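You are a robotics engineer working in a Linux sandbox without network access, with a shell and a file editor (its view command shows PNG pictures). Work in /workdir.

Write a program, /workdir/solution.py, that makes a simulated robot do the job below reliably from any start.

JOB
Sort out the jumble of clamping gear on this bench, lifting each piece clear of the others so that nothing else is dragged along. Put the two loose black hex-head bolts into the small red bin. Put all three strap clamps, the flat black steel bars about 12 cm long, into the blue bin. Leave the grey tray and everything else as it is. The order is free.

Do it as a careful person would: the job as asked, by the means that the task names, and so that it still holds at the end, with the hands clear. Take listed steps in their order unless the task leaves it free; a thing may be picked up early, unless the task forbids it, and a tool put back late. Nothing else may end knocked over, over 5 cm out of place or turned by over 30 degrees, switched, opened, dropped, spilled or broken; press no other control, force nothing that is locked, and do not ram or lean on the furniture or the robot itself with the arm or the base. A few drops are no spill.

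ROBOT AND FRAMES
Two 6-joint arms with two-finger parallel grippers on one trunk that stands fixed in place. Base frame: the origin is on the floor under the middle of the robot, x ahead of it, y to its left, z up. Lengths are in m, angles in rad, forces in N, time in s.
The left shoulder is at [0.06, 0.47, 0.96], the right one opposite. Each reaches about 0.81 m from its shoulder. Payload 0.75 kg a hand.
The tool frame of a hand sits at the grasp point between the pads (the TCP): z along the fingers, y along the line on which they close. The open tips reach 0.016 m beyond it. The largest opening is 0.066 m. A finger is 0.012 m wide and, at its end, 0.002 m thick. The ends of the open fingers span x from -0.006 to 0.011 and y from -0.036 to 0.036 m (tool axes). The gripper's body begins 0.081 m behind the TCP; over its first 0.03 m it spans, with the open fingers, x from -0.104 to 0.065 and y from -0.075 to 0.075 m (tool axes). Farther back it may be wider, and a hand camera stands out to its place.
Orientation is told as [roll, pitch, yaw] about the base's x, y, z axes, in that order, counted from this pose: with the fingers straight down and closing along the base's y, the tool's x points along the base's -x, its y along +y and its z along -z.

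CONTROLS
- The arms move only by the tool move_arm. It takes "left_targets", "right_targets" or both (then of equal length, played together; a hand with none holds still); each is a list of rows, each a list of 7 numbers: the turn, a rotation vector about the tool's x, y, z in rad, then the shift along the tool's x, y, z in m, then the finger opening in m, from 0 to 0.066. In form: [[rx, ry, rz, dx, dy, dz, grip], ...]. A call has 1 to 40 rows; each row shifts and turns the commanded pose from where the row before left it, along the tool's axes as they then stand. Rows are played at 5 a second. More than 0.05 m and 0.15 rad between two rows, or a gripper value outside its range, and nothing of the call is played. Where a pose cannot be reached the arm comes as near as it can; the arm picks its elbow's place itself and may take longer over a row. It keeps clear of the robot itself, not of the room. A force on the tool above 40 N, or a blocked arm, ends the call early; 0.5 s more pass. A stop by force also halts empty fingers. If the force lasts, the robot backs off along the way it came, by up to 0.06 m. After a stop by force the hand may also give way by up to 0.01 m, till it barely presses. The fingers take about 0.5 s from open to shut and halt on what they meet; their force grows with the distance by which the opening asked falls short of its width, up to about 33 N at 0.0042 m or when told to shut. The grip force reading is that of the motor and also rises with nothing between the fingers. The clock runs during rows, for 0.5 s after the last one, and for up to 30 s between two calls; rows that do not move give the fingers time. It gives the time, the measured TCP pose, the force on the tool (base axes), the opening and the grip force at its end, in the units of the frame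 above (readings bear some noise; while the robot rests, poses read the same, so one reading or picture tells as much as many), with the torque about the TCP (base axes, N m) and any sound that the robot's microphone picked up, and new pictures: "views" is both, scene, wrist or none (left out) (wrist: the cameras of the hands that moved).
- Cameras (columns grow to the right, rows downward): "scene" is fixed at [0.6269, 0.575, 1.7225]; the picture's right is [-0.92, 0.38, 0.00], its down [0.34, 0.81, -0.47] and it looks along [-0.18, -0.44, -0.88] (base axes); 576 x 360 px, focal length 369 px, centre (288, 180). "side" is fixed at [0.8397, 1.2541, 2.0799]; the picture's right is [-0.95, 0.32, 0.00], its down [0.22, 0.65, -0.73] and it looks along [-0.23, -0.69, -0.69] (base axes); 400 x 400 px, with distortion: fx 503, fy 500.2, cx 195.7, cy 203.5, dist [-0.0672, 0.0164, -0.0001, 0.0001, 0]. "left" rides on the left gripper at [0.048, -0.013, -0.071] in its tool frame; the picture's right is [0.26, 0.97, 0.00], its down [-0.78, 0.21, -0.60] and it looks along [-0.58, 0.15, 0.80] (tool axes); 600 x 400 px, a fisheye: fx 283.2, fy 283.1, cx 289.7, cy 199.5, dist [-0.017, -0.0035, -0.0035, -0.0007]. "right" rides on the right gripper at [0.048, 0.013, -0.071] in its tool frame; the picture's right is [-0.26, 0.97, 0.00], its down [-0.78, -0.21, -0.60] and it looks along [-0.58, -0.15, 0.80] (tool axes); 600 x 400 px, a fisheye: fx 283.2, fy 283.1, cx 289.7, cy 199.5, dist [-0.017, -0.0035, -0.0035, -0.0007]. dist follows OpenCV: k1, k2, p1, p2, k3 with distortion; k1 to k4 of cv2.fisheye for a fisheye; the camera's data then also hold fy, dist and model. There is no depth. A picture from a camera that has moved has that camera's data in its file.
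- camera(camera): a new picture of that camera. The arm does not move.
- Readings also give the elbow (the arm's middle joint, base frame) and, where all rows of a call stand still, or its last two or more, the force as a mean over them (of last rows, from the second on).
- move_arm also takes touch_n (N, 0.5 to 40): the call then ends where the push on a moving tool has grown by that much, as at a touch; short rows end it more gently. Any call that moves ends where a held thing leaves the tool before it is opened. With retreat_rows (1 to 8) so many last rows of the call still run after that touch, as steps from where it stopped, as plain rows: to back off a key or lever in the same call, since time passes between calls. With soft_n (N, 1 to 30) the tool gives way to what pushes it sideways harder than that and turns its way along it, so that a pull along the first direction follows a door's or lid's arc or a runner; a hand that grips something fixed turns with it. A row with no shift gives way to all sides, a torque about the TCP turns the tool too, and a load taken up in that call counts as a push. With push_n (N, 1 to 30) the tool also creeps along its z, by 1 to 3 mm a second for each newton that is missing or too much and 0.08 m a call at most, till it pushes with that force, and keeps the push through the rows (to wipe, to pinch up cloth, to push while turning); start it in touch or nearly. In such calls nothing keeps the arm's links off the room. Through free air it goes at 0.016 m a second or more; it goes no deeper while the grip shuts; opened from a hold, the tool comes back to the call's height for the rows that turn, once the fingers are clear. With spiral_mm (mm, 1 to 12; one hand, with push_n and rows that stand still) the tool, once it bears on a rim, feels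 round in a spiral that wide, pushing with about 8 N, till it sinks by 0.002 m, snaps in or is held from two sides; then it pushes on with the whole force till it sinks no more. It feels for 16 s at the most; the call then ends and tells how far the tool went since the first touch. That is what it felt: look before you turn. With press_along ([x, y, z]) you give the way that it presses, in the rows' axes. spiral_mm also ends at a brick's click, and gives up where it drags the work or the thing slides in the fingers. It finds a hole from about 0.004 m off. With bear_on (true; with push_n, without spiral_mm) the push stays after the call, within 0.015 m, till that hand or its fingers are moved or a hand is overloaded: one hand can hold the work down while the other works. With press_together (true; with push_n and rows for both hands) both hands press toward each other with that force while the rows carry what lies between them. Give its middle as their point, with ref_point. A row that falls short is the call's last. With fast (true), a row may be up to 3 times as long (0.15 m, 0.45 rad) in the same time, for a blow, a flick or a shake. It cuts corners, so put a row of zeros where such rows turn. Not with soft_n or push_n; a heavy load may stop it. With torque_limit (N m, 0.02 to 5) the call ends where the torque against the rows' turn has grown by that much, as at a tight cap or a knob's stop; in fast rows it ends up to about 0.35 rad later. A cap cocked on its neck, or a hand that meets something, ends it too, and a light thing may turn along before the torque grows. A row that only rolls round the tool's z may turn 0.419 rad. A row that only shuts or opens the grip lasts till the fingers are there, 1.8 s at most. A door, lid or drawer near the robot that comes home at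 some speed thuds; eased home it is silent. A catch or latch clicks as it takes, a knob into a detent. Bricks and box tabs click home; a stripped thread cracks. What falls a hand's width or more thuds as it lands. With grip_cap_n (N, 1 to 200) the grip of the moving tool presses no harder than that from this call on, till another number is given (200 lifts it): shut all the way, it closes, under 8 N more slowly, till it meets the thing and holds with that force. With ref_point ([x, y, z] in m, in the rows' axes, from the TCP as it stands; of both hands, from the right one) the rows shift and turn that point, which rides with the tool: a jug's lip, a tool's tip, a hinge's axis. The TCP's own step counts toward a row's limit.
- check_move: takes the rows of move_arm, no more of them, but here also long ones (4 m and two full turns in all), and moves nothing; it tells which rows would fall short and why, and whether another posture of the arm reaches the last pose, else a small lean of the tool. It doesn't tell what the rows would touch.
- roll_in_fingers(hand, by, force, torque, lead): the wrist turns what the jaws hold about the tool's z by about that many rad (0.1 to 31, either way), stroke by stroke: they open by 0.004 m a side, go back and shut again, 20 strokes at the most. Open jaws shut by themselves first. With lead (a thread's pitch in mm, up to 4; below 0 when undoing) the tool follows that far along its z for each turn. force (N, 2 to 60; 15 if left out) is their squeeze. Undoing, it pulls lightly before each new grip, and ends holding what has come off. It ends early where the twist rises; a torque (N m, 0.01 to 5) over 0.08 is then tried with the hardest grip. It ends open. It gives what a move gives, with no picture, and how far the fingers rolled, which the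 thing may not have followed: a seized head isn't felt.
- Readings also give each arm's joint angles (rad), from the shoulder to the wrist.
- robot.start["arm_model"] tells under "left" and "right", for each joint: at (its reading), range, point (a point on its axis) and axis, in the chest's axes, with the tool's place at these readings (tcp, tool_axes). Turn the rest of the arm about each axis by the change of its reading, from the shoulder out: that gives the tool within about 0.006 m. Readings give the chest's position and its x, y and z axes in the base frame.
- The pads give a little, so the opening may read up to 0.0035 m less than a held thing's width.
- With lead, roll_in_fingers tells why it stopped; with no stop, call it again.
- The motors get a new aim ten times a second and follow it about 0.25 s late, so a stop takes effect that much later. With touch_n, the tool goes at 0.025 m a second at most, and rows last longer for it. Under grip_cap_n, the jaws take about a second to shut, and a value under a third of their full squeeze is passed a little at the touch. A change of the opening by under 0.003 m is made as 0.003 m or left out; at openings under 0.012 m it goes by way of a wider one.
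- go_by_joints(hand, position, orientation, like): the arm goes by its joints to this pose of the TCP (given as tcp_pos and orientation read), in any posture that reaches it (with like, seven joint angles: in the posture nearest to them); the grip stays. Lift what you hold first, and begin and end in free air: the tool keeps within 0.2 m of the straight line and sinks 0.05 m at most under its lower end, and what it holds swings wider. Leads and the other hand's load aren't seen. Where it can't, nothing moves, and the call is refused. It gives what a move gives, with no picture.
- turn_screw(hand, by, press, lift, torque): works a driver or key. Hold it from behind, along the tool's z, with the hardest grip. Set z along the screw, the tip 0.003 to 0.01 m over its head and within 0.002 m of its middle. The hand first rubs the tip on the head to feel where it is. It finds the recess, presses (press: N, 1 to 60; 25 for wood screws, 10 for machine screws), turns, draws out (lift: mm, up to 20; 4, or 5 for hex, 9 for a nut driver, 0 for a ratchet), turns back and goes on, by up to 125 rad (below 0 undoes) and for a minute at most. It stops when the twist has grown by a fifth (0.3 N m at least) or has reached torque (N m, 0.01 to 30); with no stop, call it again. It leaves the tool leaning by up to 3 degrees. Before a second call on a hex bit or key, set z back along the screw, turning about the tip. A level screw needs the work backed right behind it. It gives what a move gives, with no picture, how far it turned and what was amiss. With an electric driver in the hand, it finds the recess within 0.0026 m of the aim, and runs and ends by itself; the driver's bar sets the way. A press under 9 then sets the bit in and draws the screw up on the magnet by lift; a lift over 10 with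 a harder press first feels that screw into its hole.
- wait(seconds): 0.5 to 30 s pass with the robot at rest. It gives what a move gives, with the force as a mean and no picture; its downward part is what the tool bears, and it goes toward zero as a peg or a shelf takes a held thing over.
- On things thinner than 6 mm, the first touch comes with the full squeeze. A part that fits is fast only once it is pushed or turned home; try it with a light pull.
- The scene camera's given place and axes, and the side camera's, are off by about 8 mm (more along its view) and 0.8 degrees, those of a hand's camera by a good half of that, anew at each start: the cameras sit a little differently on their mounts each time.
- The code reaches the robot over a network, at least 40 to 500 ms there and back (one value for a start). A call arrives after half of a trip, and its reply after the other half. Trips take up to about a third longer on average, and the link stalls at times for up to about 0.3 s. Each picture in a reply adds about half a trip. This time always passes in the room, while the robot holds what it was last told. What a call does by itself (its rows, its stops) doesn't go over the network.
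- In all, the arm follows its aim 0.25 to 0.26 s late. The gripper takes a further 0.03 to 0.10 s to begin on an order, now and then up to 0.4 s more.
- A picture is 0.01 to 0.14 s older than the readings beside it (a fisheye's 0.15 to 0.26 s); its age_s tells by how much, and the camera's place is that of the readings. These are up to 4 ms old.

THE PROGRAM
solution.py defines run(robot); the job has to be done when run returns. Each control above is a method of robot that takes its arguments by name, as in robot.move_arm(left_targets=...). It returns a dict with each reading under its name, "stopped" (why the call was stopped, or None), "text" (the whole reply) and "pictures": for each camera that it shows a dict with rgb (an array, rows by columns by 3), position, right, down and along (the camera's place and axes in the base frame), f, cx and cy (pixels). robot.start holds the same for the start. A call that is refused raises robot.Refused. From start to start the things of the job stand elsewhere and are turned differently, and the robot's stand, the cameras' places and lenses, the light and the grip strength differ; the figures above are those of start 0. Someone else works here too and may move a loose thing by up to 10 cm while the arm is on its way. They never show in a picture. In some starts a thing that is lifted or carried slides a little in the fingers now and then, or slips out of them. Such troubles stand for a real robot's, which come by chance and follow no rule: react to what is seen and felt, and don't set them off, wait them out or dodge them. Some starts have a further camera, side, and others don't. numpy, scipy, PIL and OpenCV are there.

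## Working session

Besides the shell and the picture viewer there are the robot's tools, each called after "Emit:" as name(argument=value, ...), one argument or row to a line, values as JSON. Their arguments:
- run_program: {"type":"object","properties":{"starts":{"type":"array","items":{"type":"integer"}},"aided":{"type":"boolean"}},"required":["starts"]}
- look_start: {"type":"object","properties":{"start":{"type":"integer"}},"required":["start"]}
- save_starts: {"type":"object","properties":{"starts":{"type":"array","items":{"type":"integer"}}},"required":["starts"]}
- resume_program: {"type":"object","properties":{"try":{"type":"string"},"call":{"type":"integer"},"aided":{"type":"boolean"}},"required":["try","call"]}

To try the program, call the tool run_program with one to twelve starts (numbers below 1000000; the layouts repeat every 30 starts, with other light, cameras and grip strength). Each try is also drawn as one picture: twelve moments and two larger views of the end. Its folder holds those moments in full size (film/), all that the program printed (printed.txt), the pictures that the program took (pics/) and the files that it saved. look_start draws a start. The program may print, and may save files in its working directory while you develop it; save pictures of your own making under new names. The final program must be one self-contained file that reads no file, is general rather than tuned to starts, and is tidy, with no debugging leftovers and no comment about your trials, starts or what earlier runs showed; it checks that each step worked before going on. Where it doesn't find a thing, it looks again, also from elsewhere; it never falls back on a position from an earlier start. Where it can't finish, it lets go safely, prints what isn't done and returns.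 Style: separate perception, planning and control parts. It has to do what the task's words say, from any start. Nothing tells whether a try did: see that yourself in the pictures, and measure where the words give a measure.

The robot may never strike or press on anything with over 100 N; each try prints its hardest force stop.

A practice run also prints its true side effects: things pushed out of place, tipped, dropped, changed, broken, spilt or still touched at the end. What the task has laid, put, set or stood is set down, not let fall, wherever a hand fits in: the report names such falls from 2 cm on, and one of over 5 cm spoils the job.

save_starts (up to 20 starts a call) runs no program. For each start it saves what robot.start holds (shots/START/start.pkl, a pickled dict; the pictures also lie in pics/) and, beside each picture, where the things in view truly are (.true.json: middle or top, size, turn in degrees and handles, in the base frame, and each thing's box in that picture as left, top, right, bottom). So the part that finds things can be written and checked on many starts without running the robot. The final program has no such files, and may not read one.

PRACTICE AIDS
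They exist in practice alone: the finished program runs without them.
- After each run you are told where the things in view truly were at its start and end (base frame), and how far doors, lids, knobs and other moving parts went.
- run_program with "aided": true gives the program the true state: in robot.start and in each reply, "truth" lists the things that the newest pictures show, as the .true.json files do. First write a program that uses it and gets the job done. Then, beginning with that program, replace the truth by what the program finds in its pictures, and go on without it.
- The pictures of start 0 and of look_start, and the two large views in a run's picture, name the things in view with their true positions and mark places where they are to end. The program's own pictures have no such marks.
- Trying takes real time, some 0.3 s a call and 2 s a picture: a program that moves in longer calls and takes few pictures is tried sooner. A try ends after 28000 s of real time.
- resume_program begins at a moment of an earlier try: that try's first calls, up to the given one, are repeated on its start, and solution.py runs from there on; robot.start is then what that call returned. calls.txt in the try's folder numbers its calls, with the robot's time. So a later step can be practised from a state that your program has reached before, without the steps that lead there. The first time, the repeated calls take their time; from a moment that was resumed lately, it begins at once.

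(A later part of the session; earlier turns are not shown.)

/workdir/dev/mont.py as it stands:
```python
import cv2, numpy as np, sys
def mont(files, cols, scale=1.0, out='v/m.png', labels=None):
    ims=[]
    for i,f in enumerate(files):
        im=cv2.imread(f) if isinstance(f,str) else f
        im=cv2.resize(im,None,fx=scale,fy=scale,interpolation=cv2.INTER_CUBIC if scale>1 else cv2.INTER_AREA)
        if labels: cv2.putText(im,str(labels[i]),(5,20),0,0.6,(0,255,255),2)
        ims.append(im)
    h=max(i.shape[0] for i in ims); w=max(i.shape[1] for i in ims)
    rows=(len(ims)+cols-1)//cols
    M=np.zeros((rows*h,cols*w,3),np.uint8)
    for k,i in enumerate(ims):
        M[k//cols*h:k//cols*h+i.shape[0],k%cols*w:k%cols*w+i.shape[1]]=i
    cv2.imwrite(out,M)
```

View /workdir/v/a.png

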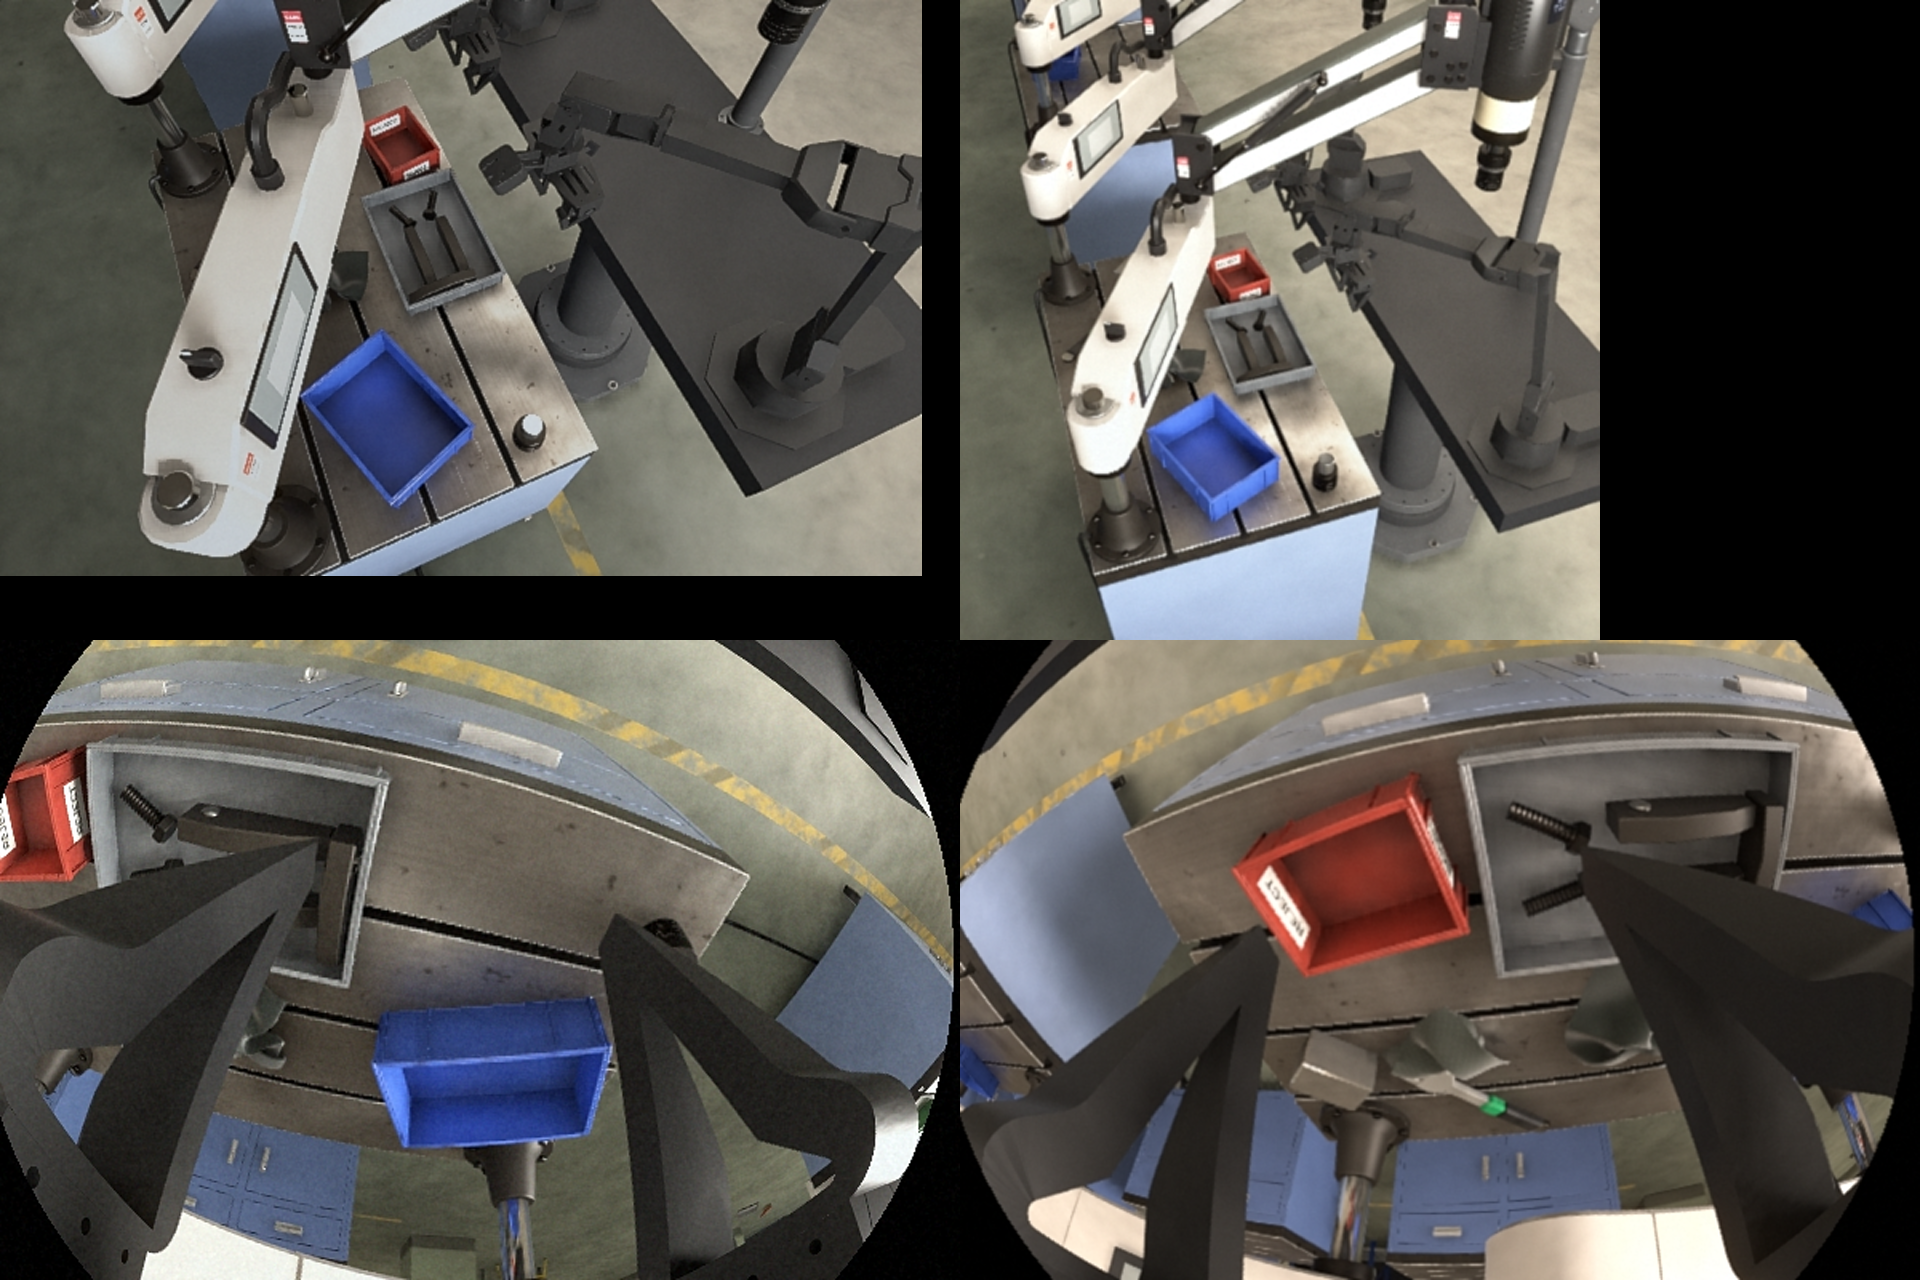

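```bash
cd /workdir; python3 -c "
import sys; sys.path.insert(0,'dev')
from mont import *
mont(['shots/%d/pics/000_scene.png'%c for c in range(0,15)],3,1,'v/a.png',list(range(15)))
mont(['shots/%d/pics/000_scene.png'%c for c in range(15,30)],3,1,'v/b.png',list(range(15,30)))
"
cat > dev/truth.py <<'E'
import json,glob,pickle
def truth(s):
    T={}
    for f in glob.glob(f'/workdir/shots/{s}/pics/*.true.json'):
        for t in json.load(open(f))['things']:
            T[(t['name'],tuple(t['centre']))]=t
    return [T[k] for k in sorted(T)]
def start(s): return pickle.load(open(f'/workdir/shots/{s}/start.pkl','rb'))
E
python3 - <<'E'
import sys; sys.path.insert(0,'/workdir/dev')
from truth import *
import numpy as np
names=set()
for s in range(30):
    T=truth(s); d=start(s)
    g=lambda n:[t for t in T if n in t['name']]
    names|={t['name'] for t in T}
    tr=g('tray')[0]; c=np.array(tr['centre'][:2])
    h=g('housing')
    r=lambda t:(np.round(np.array(t['centre'][:2])-c,3).tolist(),t.get('yaw'))
    print(s,c,tr['yaw'],'B',r(g('parts bin')[0]),'R',r(g('reject')[0]),'H',[r(x)[0] for x in h][:1],d['left_tcp_pos'],d['right_tcp_pos'],list(d['pictures'])[3:],d['pictures']['scene']['position'].round(2))
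    if s>=20: print('     ',[r(t) for t in g('bolt')+g('strap')], tr['foot_top_z'])
print(names)
E
```

```text
0 [ 0.455 -0.01 ] -90.0 B ([0.185, 0.294], -160.0) R ([-0.02, -0.22], -171.0) H [[0.252, 0.155]] [0.3179, 0.1571, 1.0343] [0.3256, -0.1381, 1.0339] ['side'] [0.63 0.57 1.72]
1 [0.405 0.04 ] -90.0 B ([0.213, 0.316], 28.0) R ([-0.058, -0.229], 102.0) H [[0.252, 0.155]] [0.3661, 0.2914, 1.1061] [0.3495, -0.0455, 1.0326] ['side'] [0.74 0.58 1.74]
2 [ 0.405 -0.01 ] -90.0 B ([0.262, 0.219], -113.0) R ([0.007, -0.331], 18.0) H [[0.252, 0.155]] [0.2752, 0.0928, 1.0552] [0.3184, -0.1556, 1.0342] ['side'] [0.5  0.66 1.62]
3 [ 0.405 -0.01 ] -90.0 B ([0.204, 0.274], -34.0) R ([-0.023, -0.389], 134.0) H [[0.252, 0.155]] [0.3669, 0.2017, 1.0345] [0.3385, -0.1041, 1.0336] ['side'] [0.8  0.54 1.69]
4 [ 0.455 -0.01 ] -90.0 B ([0.196, 0.299], 84.0) R ([0.072, -0.279], 105.0) H [] [0.2614, 0.1268, 1.1052] [0.2618, -0.1203, 1.0809] ['side'] [0.26 1.03 1.72]
5 [0.305 0.04 ] -90.0 B ([0.293, 0.235], -86.0) R ([0.043, -0.236], 114.0) H [[0.252, 0.155]] [0.3239, 0.2656, 1.0692] [0.2994, -0.4705, 1.0376] ['side'] [-0.07  0.53  1.66]
6 [ 0.455 -0.01 ] -90.0 B ([0.186, 0.311], 161.0) R ([-0.069, -0.25], -172.0) H [[0.252, 0.155]] [0.3256, 0.1396, 1.0341] [0.3317, -0.1244, 1.0334] ['side'] [0.56 0.82 1.53]
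7 [ 0.405 -0.01 ] -90.0 B ([0.196, 0.289], 118.0) R ([0.084, -0.252], -14.0) H [[0.252, 0.155]] [0.3573, 0.2178, 1.0344] [0.3367, -0.1083, 1.0339] ['side'] [0.55 1.1  1.69]
8 [ 0.505 -0.06 ] -90.0 B ([0.202, 0.284], 80.0) R ([-0.045, -0.356], 176.0) H [] [0.3399, 0.1001, 1.0329] [0.3084, -0.174, 1.0647] ['side'] [0.67 0.7  1.52]
9 [0.455 0.04 ] -90.0 B ([0.162, 0.296], -129.0) R ([-0.049, -0.238], -116.0) H [[0.252, 0.155]] [0.4, 0.2499, 1.0344] [0.1879, -0.4702, 0.913] ['side'] [0.71 0.52 1.8 ]
10 [ 0.405 -0.01 ] -90.0 B ([0.164, 0.304], -131.0) R ([0.056, -0.305], 91.0) H [[0.252, 0.155]] [0.3242, 0.1428, 1.0342] [0.2789, -0.0766, 1.0649] ['side'] [0.54 1.04 1.78]
11 [ 0.405 -0.01 ] -90.0 B ([0.145, 0.371], 165.0) R ([-0.014, -0.297], 173.0) H [[0.252, 0.155]] [0.3105, 0.1716, 1.101] [0.2828, -0.0661, 1.0918] ['side'] [0.34 0.88 1.47]
12 [ 0.405 -0.01 ] -90.0 B ([0.161, 0.313], -157.0) R ([-0.036, -0.269], 152.0) H [[0.252, 0.155]] [0.3148, 0.1627, 1.0345] [0.3242, -0.1434, 1.0544] ['side'] [0.71 0.76 1.51]
13 [ 0.405 -0.01 ] -90.0 B ([0.197, 0.288], -53.0) R ([0.036, -0.362], -88.0) H [[0.252, 0.155]] [0.3202, 0.1505, 1.0344] [0.3198, -0.1479, 1.0344] ['side'] [0.95 0.63 2.02]
14 [0.405 0.04 ] -90.0 B ([0.161, 0.265], 98.0) R ([-0.049, -0.321], -71.0) H [[0.252, 0.155]] [0.3685, 0.198, 1.0336] [0.3437, -0.0839, 1.0327] ['side'] [0.64 0.71 1.57]
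15 [0.405 0.04 ] -90.0 B ([0.228, 0.205], 118.0) R ([-0.056, -0.354], -33.0) H [[0.252, 0.155]] [0.3096, 0.1717, 1.0588] [0.2722, -0.1001, 1.0952] ['side'] [0.73 1.06 1.68]
16 [ 0.455 -0.01 ] -90.0 B ([0.193, 0.335], 80.0) R ([-0.027, -0.366], 116.0) H [[0.252, 0.155]] [0.371, 0.1938, 1.0338] [0.3384, -0.1039, 1.0335] ['side'] [0.6  0.68 1.67]
17 [ 0.405 -0.01 ] -90.0 B ([0.285, 0.208], 47.0) R ([0.018, -0.377], -99.0) H [[0.252, 0.155]] [0.3153, 0.162, 1.1004] [0.2665, -0.112, 1.0903] ['side'] [0.38 0.6  1.7 ]
18 [ 0.505 -0.06 ] -90.0 B ([0.199, 0.289], 138.0) R ([0.001, -0.312], 137.0) H [] [0.2641, 0.1205, 1.1017] [0.3271, -0.1361, 1.0339] ['side'] [0.77 1.04 1.68]
19 [ 0.455 -0.01 ] -90.0 B ([0.226, 0.22], 166.0) R ([-0.065, -0.227], 170.0) H [[0.252, 0.155]] [0.367, 0.2011, 1.0335] [0.2801, -0.075, 1.068] ['side'] [0.69 0.76 1.45]
20 [ 0.455 -0.01 ] -90.0 B ([0.133, 0.303], -3.0) R ([-0.038, -0.248], 19.0) H [[0.252, 0.155]] [0.3149, 0.1629, 1.0342] [0.3261, -0.1383, 1.0342] ['side'] [0.65 0.61 1.65]
      [([-0.03, -0.075], -120.0), ([0.033, -0.07], -70.0), ([-0.03, 0.034], -90.0), ([0.019, 0.107], 180.0), ([0.033, 0.034], -90.0)] [0.776, 0.811]
21 [ 0.455 -0.01 ] -90.0 B ([0.142, 0.347], 87.0) R ([-0.056, -0.287], -148.0) H [[0.252, 0.155]] [0.3176, 0.1572, 1.0339] [0.2807, -0.0737, 1.0706] ['side'] [0.91 0.8  1.9 ]
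      [([-0.03, -0.075], -120.0), ([0.033, -0.07], -70.0), ([-0.03, 0.034], -90.0), ([0.019, 0.107], 180.0), ([0.033, 0.034], -90.0)] [0.776, 0.811]
22 [0.405 0.04 ] -90.0 B ([0.196, 0.285], -32.0) R ([-0.036, -0.314], -133.0) H [[0.252, 0.155]] [0.416, 0.2925, 1.0343] [0.2785, -0.0785, 1.0996] ['side'] [0.21 1.03 1.83]
      [([-0.03, -0.075], -120.0), ([0.033, -0.07], -70.0), ([-0.03, 0.034], -90.0), ([0.019, 0.107], 180.0), ([0.033, 0.034], -90.0)] [0.776, 0.811]
23 [ 0.455 -0.06 ] -90.0 B ([0.2, 0.319], 2.0) R ([-0.037, -0.359], 126.0) H [] [0.279, 0.0812, 1.0949] [0.3263, -0.1373, 1.0596] ['side'] [0.76 0.6  1.63]
      [([-0.03, -0.075], -120.0), ([0.033, -0.07], -70.0), ([-0.03, 0.034], -90.0), ([0.019, 0.107], 180.0), ([0.033, 0.034], -90.0)] [0.776, 0.811]
24 [ 0.405 -0.01 ] -90.0 B ([0.195, 0.326], 44.0) R ([0.012, -0.22], 176.0) H [[0.252, 0.155]] [0.3112, 0.1691, 1.0951] [0.333, -0.1195, 1.0338] ['side'] [0.58 0.78 1.59]
      [([-0.03, -0.075], -120.0), ([0.033, -0.07], -70.0), ([-0.03, 0.034], -90.0), ([0.019, 0.107], 180.0), ([0.033, 0.034], -90.0)] [0.776, 0.811]
25 [ 0.455 -0.06 ] -90.0 B ([0.167, 0.325], 6.0) R ([-0.029, -0.338], 101.0) H [] [0.2593, 0.13, 1.0997] [0.3205, -0.1508, 1.0345] ['side'] [0.56 0.53 1.74]
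      [([-0.03, -0.075], -120.0), ([0.033, -0.07], -70.0), ([-0.03, 0.034], -90.0), ([0.019, 0.107], 180.0), ([0.033, 0.034], -90.0)] [0.776, 0.811]
26 [ 0.405 -0.01 ] -90.0 B ([0.165, 0.336], 147.0) R ([0.045, -0.277], -156.0) H [[0.252, 0.155]] [0.2941, 0.1977, 1.1388] [0.283, -0.0642, 1.0882] ['side'] [0.53 1.2  2.23]
      [([-0.03, -0.075], -120.0), ([0.033, -0.07], -70.0), ([-0.03, 0.034], -90.0), ([0.019, 0.107], 180.0), ([0.033, 0.034], -90.0)] [0.776, 0.811]
27 [ 0.405 -0.01 ] -90.0 B ([0.046, 0.243], 81.0) R ([0.034, -0.376], 93.0) H [[0.252, 0.155]] [0.3255, 0.1397, 1.0344] [0.268, -0.1101, 1.0693] ['side'] [ 0.4  -0.76  1.55]
      [([-0.03, -0.075], -120.0), ([0.033, -0.07], -70.0), ([-0.03, 0.034], -90.0), ([0.019, 0.107], 180.0), ([0.033, 0.034], -90.0)] [0.776, 0.811]
28 [ 0.405 -0.01 ] -90.0 B ([0.228, 0.192], 123.0) R ([-0.017, -0.259], 25.0) H [[0.252, 0.155]] [0.3682, 0.1985, 1.0341] [0.2779, -0.0824, 1.1012] ['side'] [0.71 0.51 1.68]
      [([-0.03, -0.075], -120.0), ([0.033, -0.07], -70.0), ([-0.03, 0.034], -90.0), ([0.019, 0.107], 180.0), ([0.033, 0.034], -90.0)] [0.776, 0.811]
29 [ 0.455 -0.06 ] -90.0 B ([0.2, 0.204], 11.0) R ([0.002, -0.371], -157.0) H [] [0.2799, 0.0762, 1.0799] [0.2649, -0.1185, 1.0859] ['side'] [0.43 0.62 1.56]
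      [([-0.03, -0.075], -120.0), ([0.033, -0.07], -70.0), ([-0.03, 0.034], -90.0), ([0.019, 0.107], 180.0), ([0.033, 0.034], -90.0)] [0.776, 0.811]
{'first bench front tapping arm elbow', 'first bench front tapping arm upper bar', 'first bench front tapping arm lower bar', 'empty tap holder', 'reject bin', 'first bench rear tapping arm gas spring rod', 'shop rag', 'first bench rear tapping arm housing', 'first bench front tapping arm power switch', 'strap clamp', 'first bench front tapping arm chuck', 'report tray', 'first bench front tapping arm gas spring rod', 'first bench rear tapping arm power switch', 'long hex bolt', 'first bench front tapping arm housing', 'first bench front tapping arm gas spring', 'parts bin'}
```

View /workdir/v/a.png

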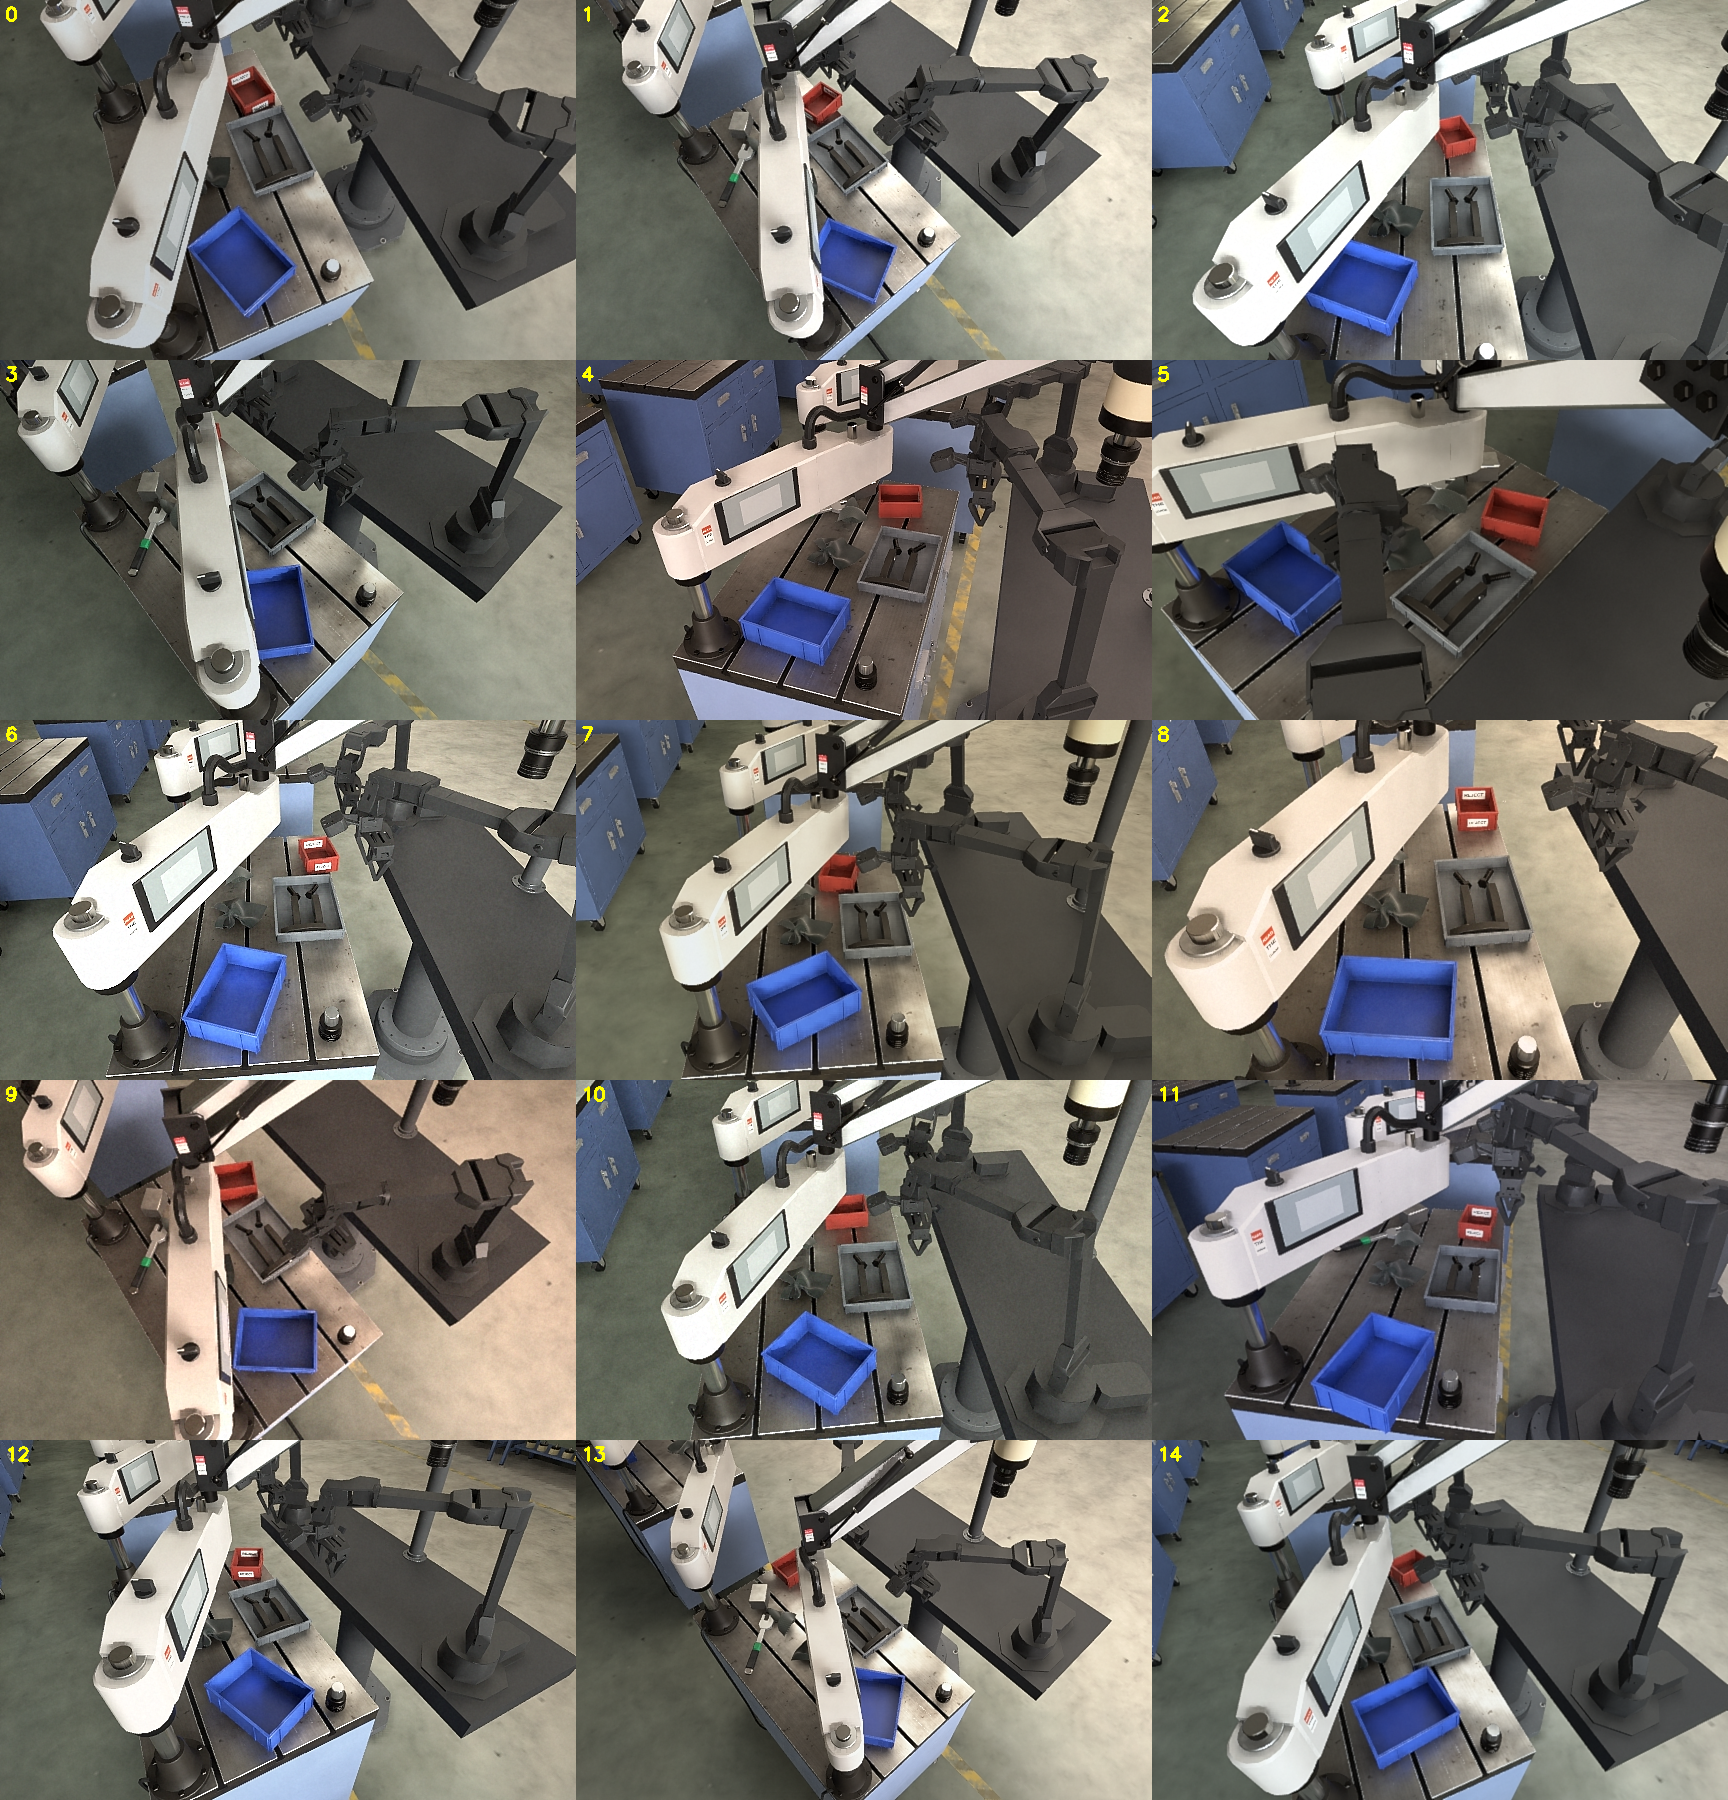

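```bash
cd /workdir; cat > dev/cam.py <<'E'
import numpy as np, cv2
from scipy.spatial.transform import Rotation as Rot
class Cam:
    def __init__(s,p):
        s.rgb=p.get('rgb'); s.p=np.array(p['position'],float)
        R=np.array([p['right'],p['down'],p['along']],float).T
        u,_,v=np.linalg.svd(R); s.R=u@v
        s.f=np.array([p['f'],p.get('fy',p['f'])]); s.c=np.array([p['cx'],p['cy']]); s.model=p.get('model'); s.d=p.get('dist')
    def proj_c(s,X):
        if s.model=='fisheye':
            r=np.hypot(X[...,0],X[...,1])+1e-12; t=np.arctan2(r,X[...,2]); k=s.d; t2=t*t
            td=t*(1+t2*(k[0]+t2*(k[1]+t2*(k[2]+t2*k[3]))))
            return X[...,:2]*(td/r)[...,None]*s.f+s.c
        u=X[...,:2]/X[...,2:]
        if s.model=='radial':
            k=s.d; r2=(u*u).sum(-1,keepdims=True); u=u*(1+k[0]*r2+k[1]*r2*r2+k[4]*r2**3)
        return u*s.f+s.c
    def proj(s,P): return s.proj_c((np.asarray(P,float)-s.p)@s.R)
    def ray(s,uv):
        u=(np.asarray(uv,float)-s.c)/s.f
        if s.model=='fisheye':
            td=np.linalg.norm(u,axis=-1,keepdims=True)+1e-12; t=td.copy(); k=s.d
            for _ in range(10):
                t2=t*t; t=td/(1+t2*(k[0]+t2*(k[1]+t2*(k[2]+t2*k[3]))))
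            d=np.concatenate([u/td*np.sin(t),np.cos(t)],-1)
        else:
            if s.model=='radial':
                u0=u.copy();k=s.d
                for _ in range(10):
                    r2=(u*u).sum(-1,keepdims=True); u=u0/(1+k[0]*r2+k[1]*r2*r2)
            d=np.concatenate([u,np.ones_like(u[...,:1])],-1); d/=np.linalg.norm(d,axis=-1,keepdims=True)
        return d@s.R.T
    def onz(s,uv,z):
        d=s.ray(uv); return s.p+d*((z-s.p[2])/d[...,2:])
E
python3 - <<'E'
import sys; sys.path.insert(0,'/workdir/dev')
from truth import *; from mont import *
import numpy as np
seen={}
for s in range(30):
    T=truth(s); c=np.array([t for t in T if 'tray' in t['name']][0]['centre'][:2]+[0])
    for t in T:
        if 'tapping' in t['name'] or 'rag' in t['name'] or 'holder' in t['name']:
            k=(t['name'],tuple((np.array(t['centre'])-c).round(2)))
            if k not in seen:
                seen[k]=1; print(s,t['name'],(np.array(t['centre'])-c).round(3),(np.array(t['pivot'])-c).round(3) if 'pivot' in t else t.get('size'))
mont(['shots/%d/pics/000_scene.png'%c for c in (4,5,11,27)],2,1.7,'v/a.png',[4,5,11,27])
for s in range(0,30,3):
    P=start(s)['pictures']; print(s,[(k,P[k]['rgb'].shape[:2],P[k]['f'],P[k]['cx'],P[k]['cy']) for k in P],P['side']['position'].round(2))
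E
```

```text
0 empty tap holder [-0.415  0.159  1.273] [0.049, 0.049, 0.075]
0 empty tap holder [-0.01   0.4    0.813] [0.049, 0.049, 0.075]
0 first bench front tapping arm chuck [-0.415  0.159  1.31 ] [-0.415  0.159  1.279]
0 first bench front tapping arm elbow [ 0.104 -0.095  1.24 ] [ 0.109 -0.097  1.176]
0 first bench front tapping arm gas spring [-0.042  0.039  1.385] None
0 first bench front tapping arm gas spring rod [ 0.049 -0.006  1.283] [ 0.102 -0.032  1.222]
0 first bench front tapping arm housing [0.252 0.155 1.095] [0.385 0.39  1.076]
0 first bench front tapping arm lower bar [-0.112  0.01   1.335] [ 0.073 -0.08   1.21 ]
1 shop rag [ 0.212 -0.199  0.789] None
1 shop rag [0.212 0.009 0.787] None
2 first bench front tapping arm upper bar [-0.108  0.009  1.431] [ 0.073 -0.08   1.3  ]
5 first bench front tapping arm power switch [0.328 0.29  1.19 ] [0.328 0.29  1.178]
5 first bench rear tapping arm gas spring rod [-0.026 -0.695  1.285] [ 0.025 -0.72   1.222]
5 first bench rear tapping arm housing [ 0.215 -0.56   1.095] [ 0.385 -0.35   1.076]
5 first bench rear tapping arm power switch [ 0.313 -0.439  1.19 ] [ 0.313 -0.439  1.178]
0 [('scene', (360, 576), 369.2, 288.0, 180.0), ('right', (400, 600), 283.2, 289.7, 199.5), ('left', (400, 600), 283.2, 289.7, 199.5), ('side', (400, 400), 503.0, 195.7, 203.5)] [0.84 1.25 2.08]
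3 [('scene', (360, 576), 353.0, 288.0, 180.0), ('right', (400, 600), 283.2, 289.7, 199.5), ('left', (400, 600), 283.2, 289.7, 199.5), ('side', (400, 400), 503.0, 195.7, 203.5)] [1.08 0.97 2.24]
6 [('scene', (360, 576), 369.0, 288.0, 180.0), ('right', (400, 600), 283.2, 289.7, 199.5), ('left', (400, 600), 283.2, 289.7, 199.5), ('side', (400, 400), 503.0, 195.7, 203.5)] [0.65 1.42 1.96]
9 [('scene', (360, 576), 350.6, 288.0, 180.0), ('right', (400, 600), 283.2, 289.7, 199.5), ('left', (400, 600), 283.2, 289.7, 199.5), ('side', (400, 400), 503.0, 195.7, 203.5)] [0.99 1.08 2.26]
12 [('scene', (360, 576), 331.2, 288.0, 180.0), ('right', (400, 600), 283.2, 289.7, 199.5), ('left', (400, 600), 283.2, 289.7, 199.5), ('side', (400, 400), 503.0, 195.7, 203.5)] [0.96 1.33 1.93]
15 [('scene', (360, 576), 494.5, 288.0, 180.0), ('right', (400, 600), 283.2, 289.7, 199.5), ('left', (400, 600), 283.2, 289.7, 199.5), ('side', (400, 400), 503.0, 195.7, 203.5)] [0.29 1.16 2.22]
18 [('scene', (360, 576), 494.5, 288.0, 180.0), ('right', (400, 600), 283.2, 289.7, 199.5), ('left', (400, 600), 283.2, 289.7, 199.5), ('side', (400, 400), 503.0, 195.7, 203.5)] [0.21 1.81 2.15]
21 [('scene', (360, 576), 494.5, 288.0, 180.0), ('right', (400, 600), 283.2, 289.7, 199.5), ('left', (400, 600), 283.2, 289.7, 199.5), ('side', (400, 400), 487.8, 195.7, 203.5)] [ 0.31 -0.66  1.63]
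24 [('scene', (360, 576), 352.2, 288.0, 180.0), ('right', (400, 600), 283.2, 289.7, 199.5), ('left', (400, 600), 283.2, 289.7, 199.5), ('side', (400, 400), 503.0, 195.7, 203.5)] [0.7  1.34 2.07]
27 [('scene', (360, 576), 431.8, 288.0, 180.0), ('right', (400, 600), 283.2, 289.7, 199.5), ('left', (400, 600), 283.2, 289.7, 199.5), ('side', (400, 400), 503.0, 195.7, 203.5)] [1.02 0.73 2.27]
```

View /workdir/v/a.png

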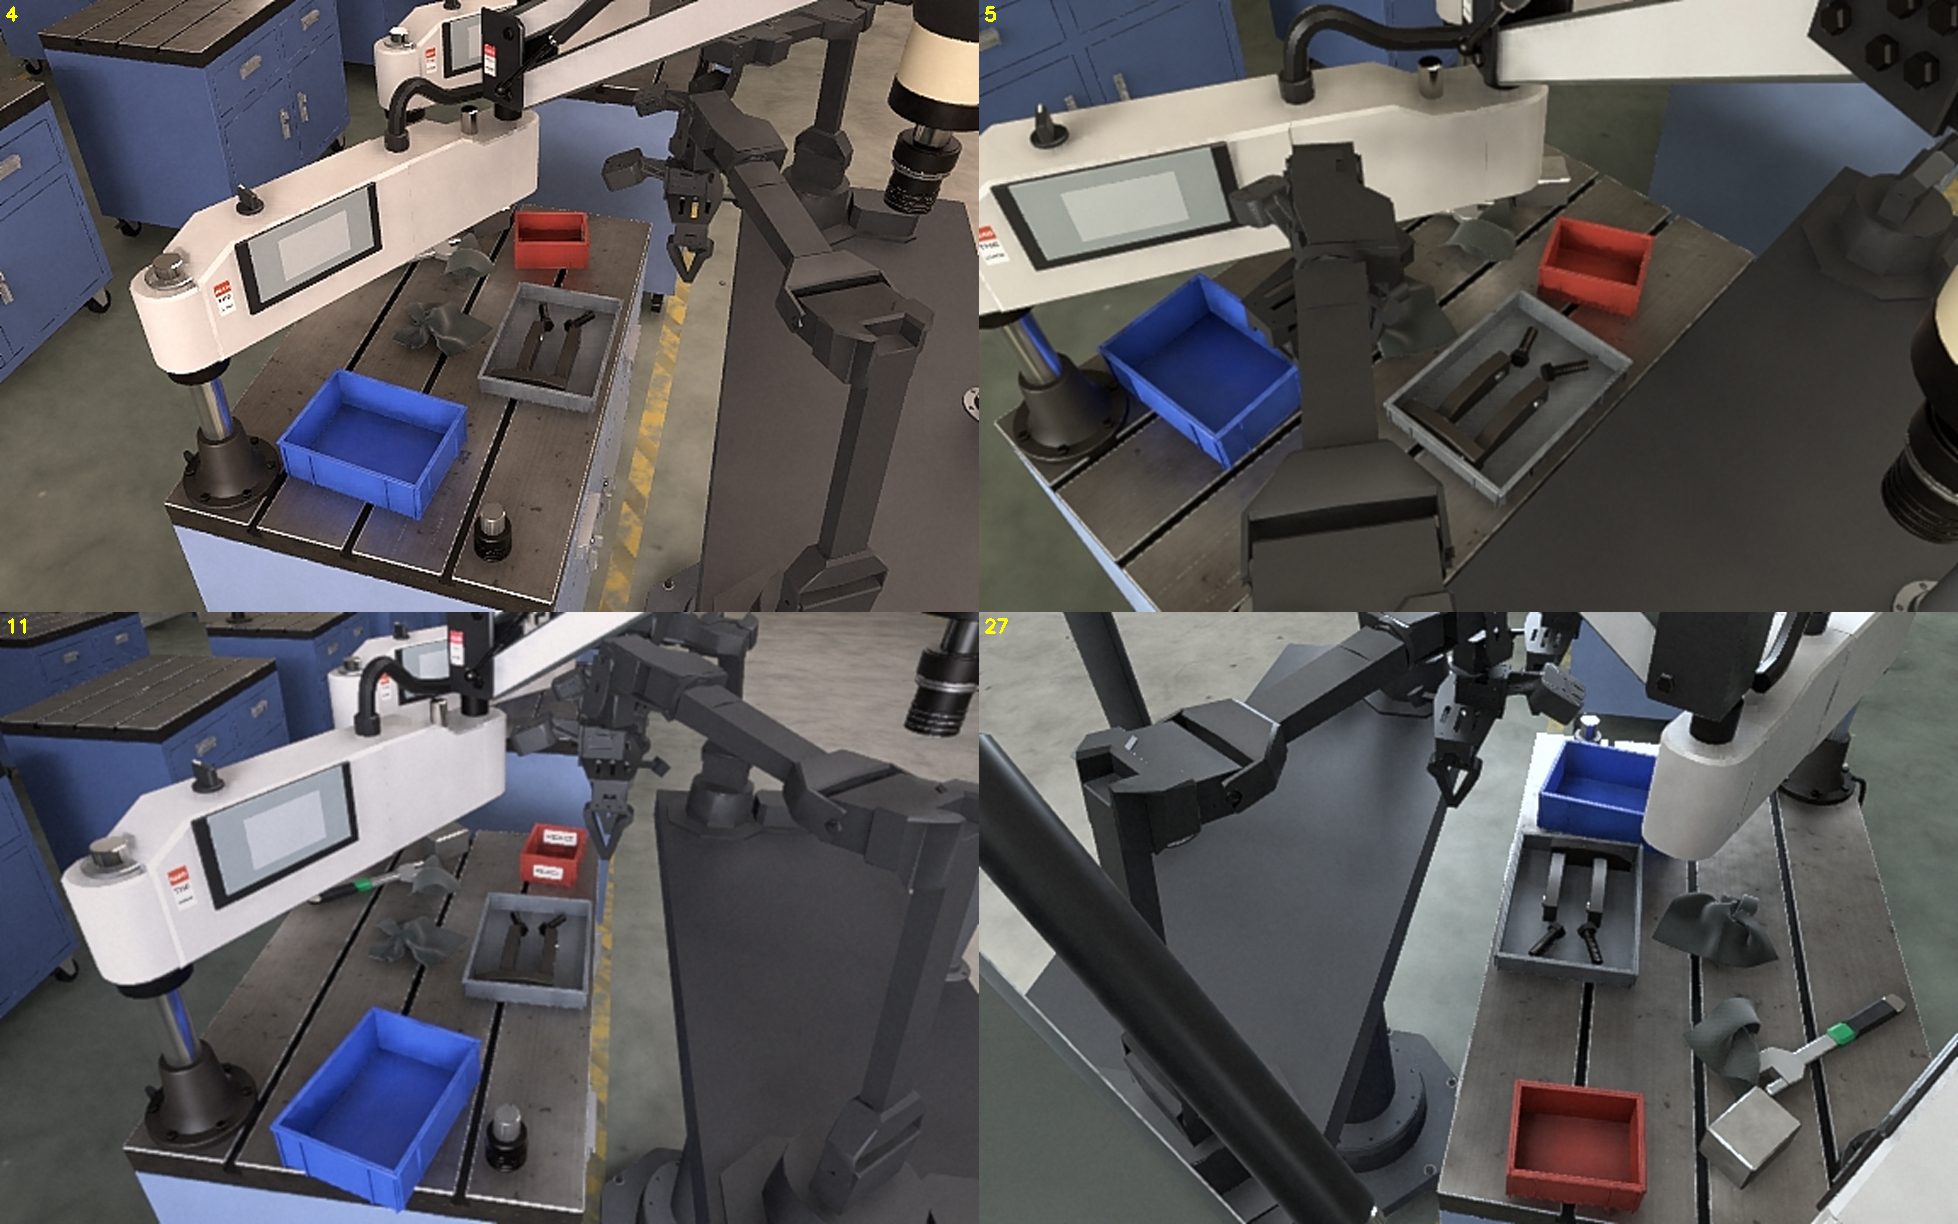

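```bash
cd /workdir; cat > dev/truecam.py <<'E'
import numpy as np, json, itertools
from scipy.optimize import least_squares
from cam import *
SG=np.array(list(itertools.product([-.5,.5],repeat=3)))
def corners(t,aabb=False):
    P=(SG*np.array(t['size']))@Rot.from_euler('z',t['yaw'],degrees=True).as_matrix().T
    if aabb: P=SG*(P.max(0)-P.min(0))
    return P+np.array(t['centre'])
def truecam(pic,things,aabb=False,names=('tray','bin','strap'),verbose=False):
    c=Cam(pic); p0=c.p.copy(); R0=c.R.copy(); H,W=c.rgb.shape[:2]
    T=[t for t in things if 'box' in t and 'size' in t and any(n in t['name'] for n in names)]
    def res(x):
        c.p=p0+x[:3]; c.R=Rot.from_rotvec(x[3:]).as_matrix()@R0; r=[]
        for t in T:
            uv=c.proj(corners(t,aabb)); b=np.array(t['box']); e=np.r_[uv.min(0),uv.max(0)]-b
            e[(b<=0)|(b>=np.array([W,H,W,H])-1)]=0; r+=list(e)
        return np.r_[r,x[:3]/0.02,x[3:]/0.1]
    s=least_squares(res,np.zeros(6),loss='soft_l1',f_scale=0.7); r=res(s.x)
    if verbose: print(s.x.round(4),[(t['name'],r[4*i:4*i+4].round(1).tolist()) for i,t in enumerate(T)])
    return c
E
python3 - <<'E'
import sys; sys.path.insert(0,'/workdir/dev')
from truth import *; from mont import *; from truecam import *
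ims=[]
for s,cam,mode in [(4,'scene','side'),(11,'scene','side'),(5,'scene','side'),(1,'scene','top'),(9,'scene','top')]:
    th=json.load(open(f'/workdir/shots/{s}/pics/000_{cam}.true.json'))['things']
    c=truecam(start(s)['pictures'][cam],th,verbose=s==4)
    tc=np.array([t for t in truth(s) if 'tray' in t['name']][0]['centre'][:2]+[0])
    P=tc+[0.385,0.39,0]; a=np.array([-0.276,-0.487,0]); a/=np.linalg.norm(a); n=np.array([a[1],-a[0],0])
    k=2000
    u=np.arange(-0.1,0.7,1/k)
    if mode=='side':
        w=np.arange(1.25,0.95,-1/k); X=P+u[None,:,None]*a+0.05*n+w[:,None,None]*np.array([0,0,1])
    else:
        w=np.arange(-0.09,0.09,1/k); X=P+u[None,:,None]*a+w[:,None,None]*n+np.array([0,0,1.176])
    uv=c.proj(X).astype(np.float32)-0.5
    im=cv2.remap(c.rgb[...,::-1].copy(),uv[...,0],uv[...,1],cv2.INTER_CUBIC)
    for uu in np.arange(-0.1,0.7,0.05):
        x=int((uu+0.1)*k); cv2.line(im,(x,0),(x,len(w)),(0,255,0),1); cv2.putText(im,'%.2f'%uu,(x,12),0,0.45,(0,0,255))
    for ww in (np.arange(0.95,1.25,0.05) if mode=='side' else [-0.05,0,0.05]):
        y=int(abs(ww-w[0])*k); cv2.line(im,(0,y),(len(u),y),(0,255,0),1); cv2.putText(im,'%.2f'%ww,(0,y),0,0.45,(0,0,255))
    ims.append(im)
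cv2.imwrite('/workdir/v/a.png',cv2.resize(np.vstack(ims),None,fx=0.7,fy=0.7,interpolation=cv2.INTER_AREA))
for s in range(4):
  for cam in ['left','right']:
    th=json.load(open(f'/workdir/shots/{s}/pics/000_{cam}.true.json'))['things']
    c=truecam(start(s)['pictures'][cam],th,verbose=s<2)
E
```

```text
[-0.0004  0.0016 -0.0121 -0.0074 -0.0072  0.0046] [('reject bin', [0.7, -0.1, -1.0, 0.0]), ('strap clamp', [-0.1, -5.1, 0.3, 5.8]), ('parts bin', [0.3, 0.5, -1.4, -0.2]), ('strap clamp', [-0.8, -2.9, 0.7, 4.2]), ('strap clamp', [-0.4, -1.8, 0.9, 8.7]), ('report tray', [1.4, 0.1, -0.9, -0.3])]
[ 0.0032 -0.0151 -0.0166  0.0231 -0.0543  0.0428] [('reject bin', [0.0, 17.1, -17.7, -19.7]), ('strap clamp', [-1.9, -3.5, 3.9, 7.2]), ('parts bin', [4.2, 0.5, -0.5, -0.4]), ('strap clamp', [-0.7, 4.3, 1.4, -3.3]), ('strap clamp', [-73.8, -18.9, 5.8, 6.5]), ('report tray', [15.9, 31.3, -0.9, -3.4])]
[ 0.025  -0.0048 -0.0108 -0.0369 -0.015   0.0066] [('reject bin', [0.2, -0.4, -4.2, 2.3]), ('strap clamp', [2.6, -4.4, -6.1, 22.2]), ('parts bin', [-12.4, 0.2, 5.5, -2.6]), ('strap clamp', [0.4, 5.4, 0.7, -14.9]), ('strap clamp', [-49.0, -5.3, 7.8, 20.2]), ('report tray', [0.7, 27.3, -25.7, -0.8])]
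[-0.0141 -0.0101 -0.021  -0.0075 -0.0557  0.022 ] [('reject bin', [0.0, 0.0, -59.1, -11.9]), ('strap clamp', [-1.5, 0.4, 0.9, 6.9]), ('parts bin', [3.8, 0.3, -0.2, -0.0]), ('strap clamp', [0.1, 17.0, 0.0, -14.9]), ('strap clamp', [-1.1, 13.1, 2.3, -6.2]), ('report tray', [31.2, 0.0, -13.3, -22.1])]
[ 0.0149 -0.0182 -0.0172  0.0564 -0.0061 -0.0238] [('reject bin', [0.3, 0.0, -14.6, 10.3]), ('strap clamp', [7.0, -5.0, -13.2, 11.1]), ('parts bin', [0.3, 1.5, 6.3, -16.3]), ('strap clamp', [-1.9, 5.3, -1.8, -17.6]), ('strap clamp', [0.4, 0.1, 3.5, -6.7]), ('report tray', [2.5, 0.0, -37.0, 0.1])]
```

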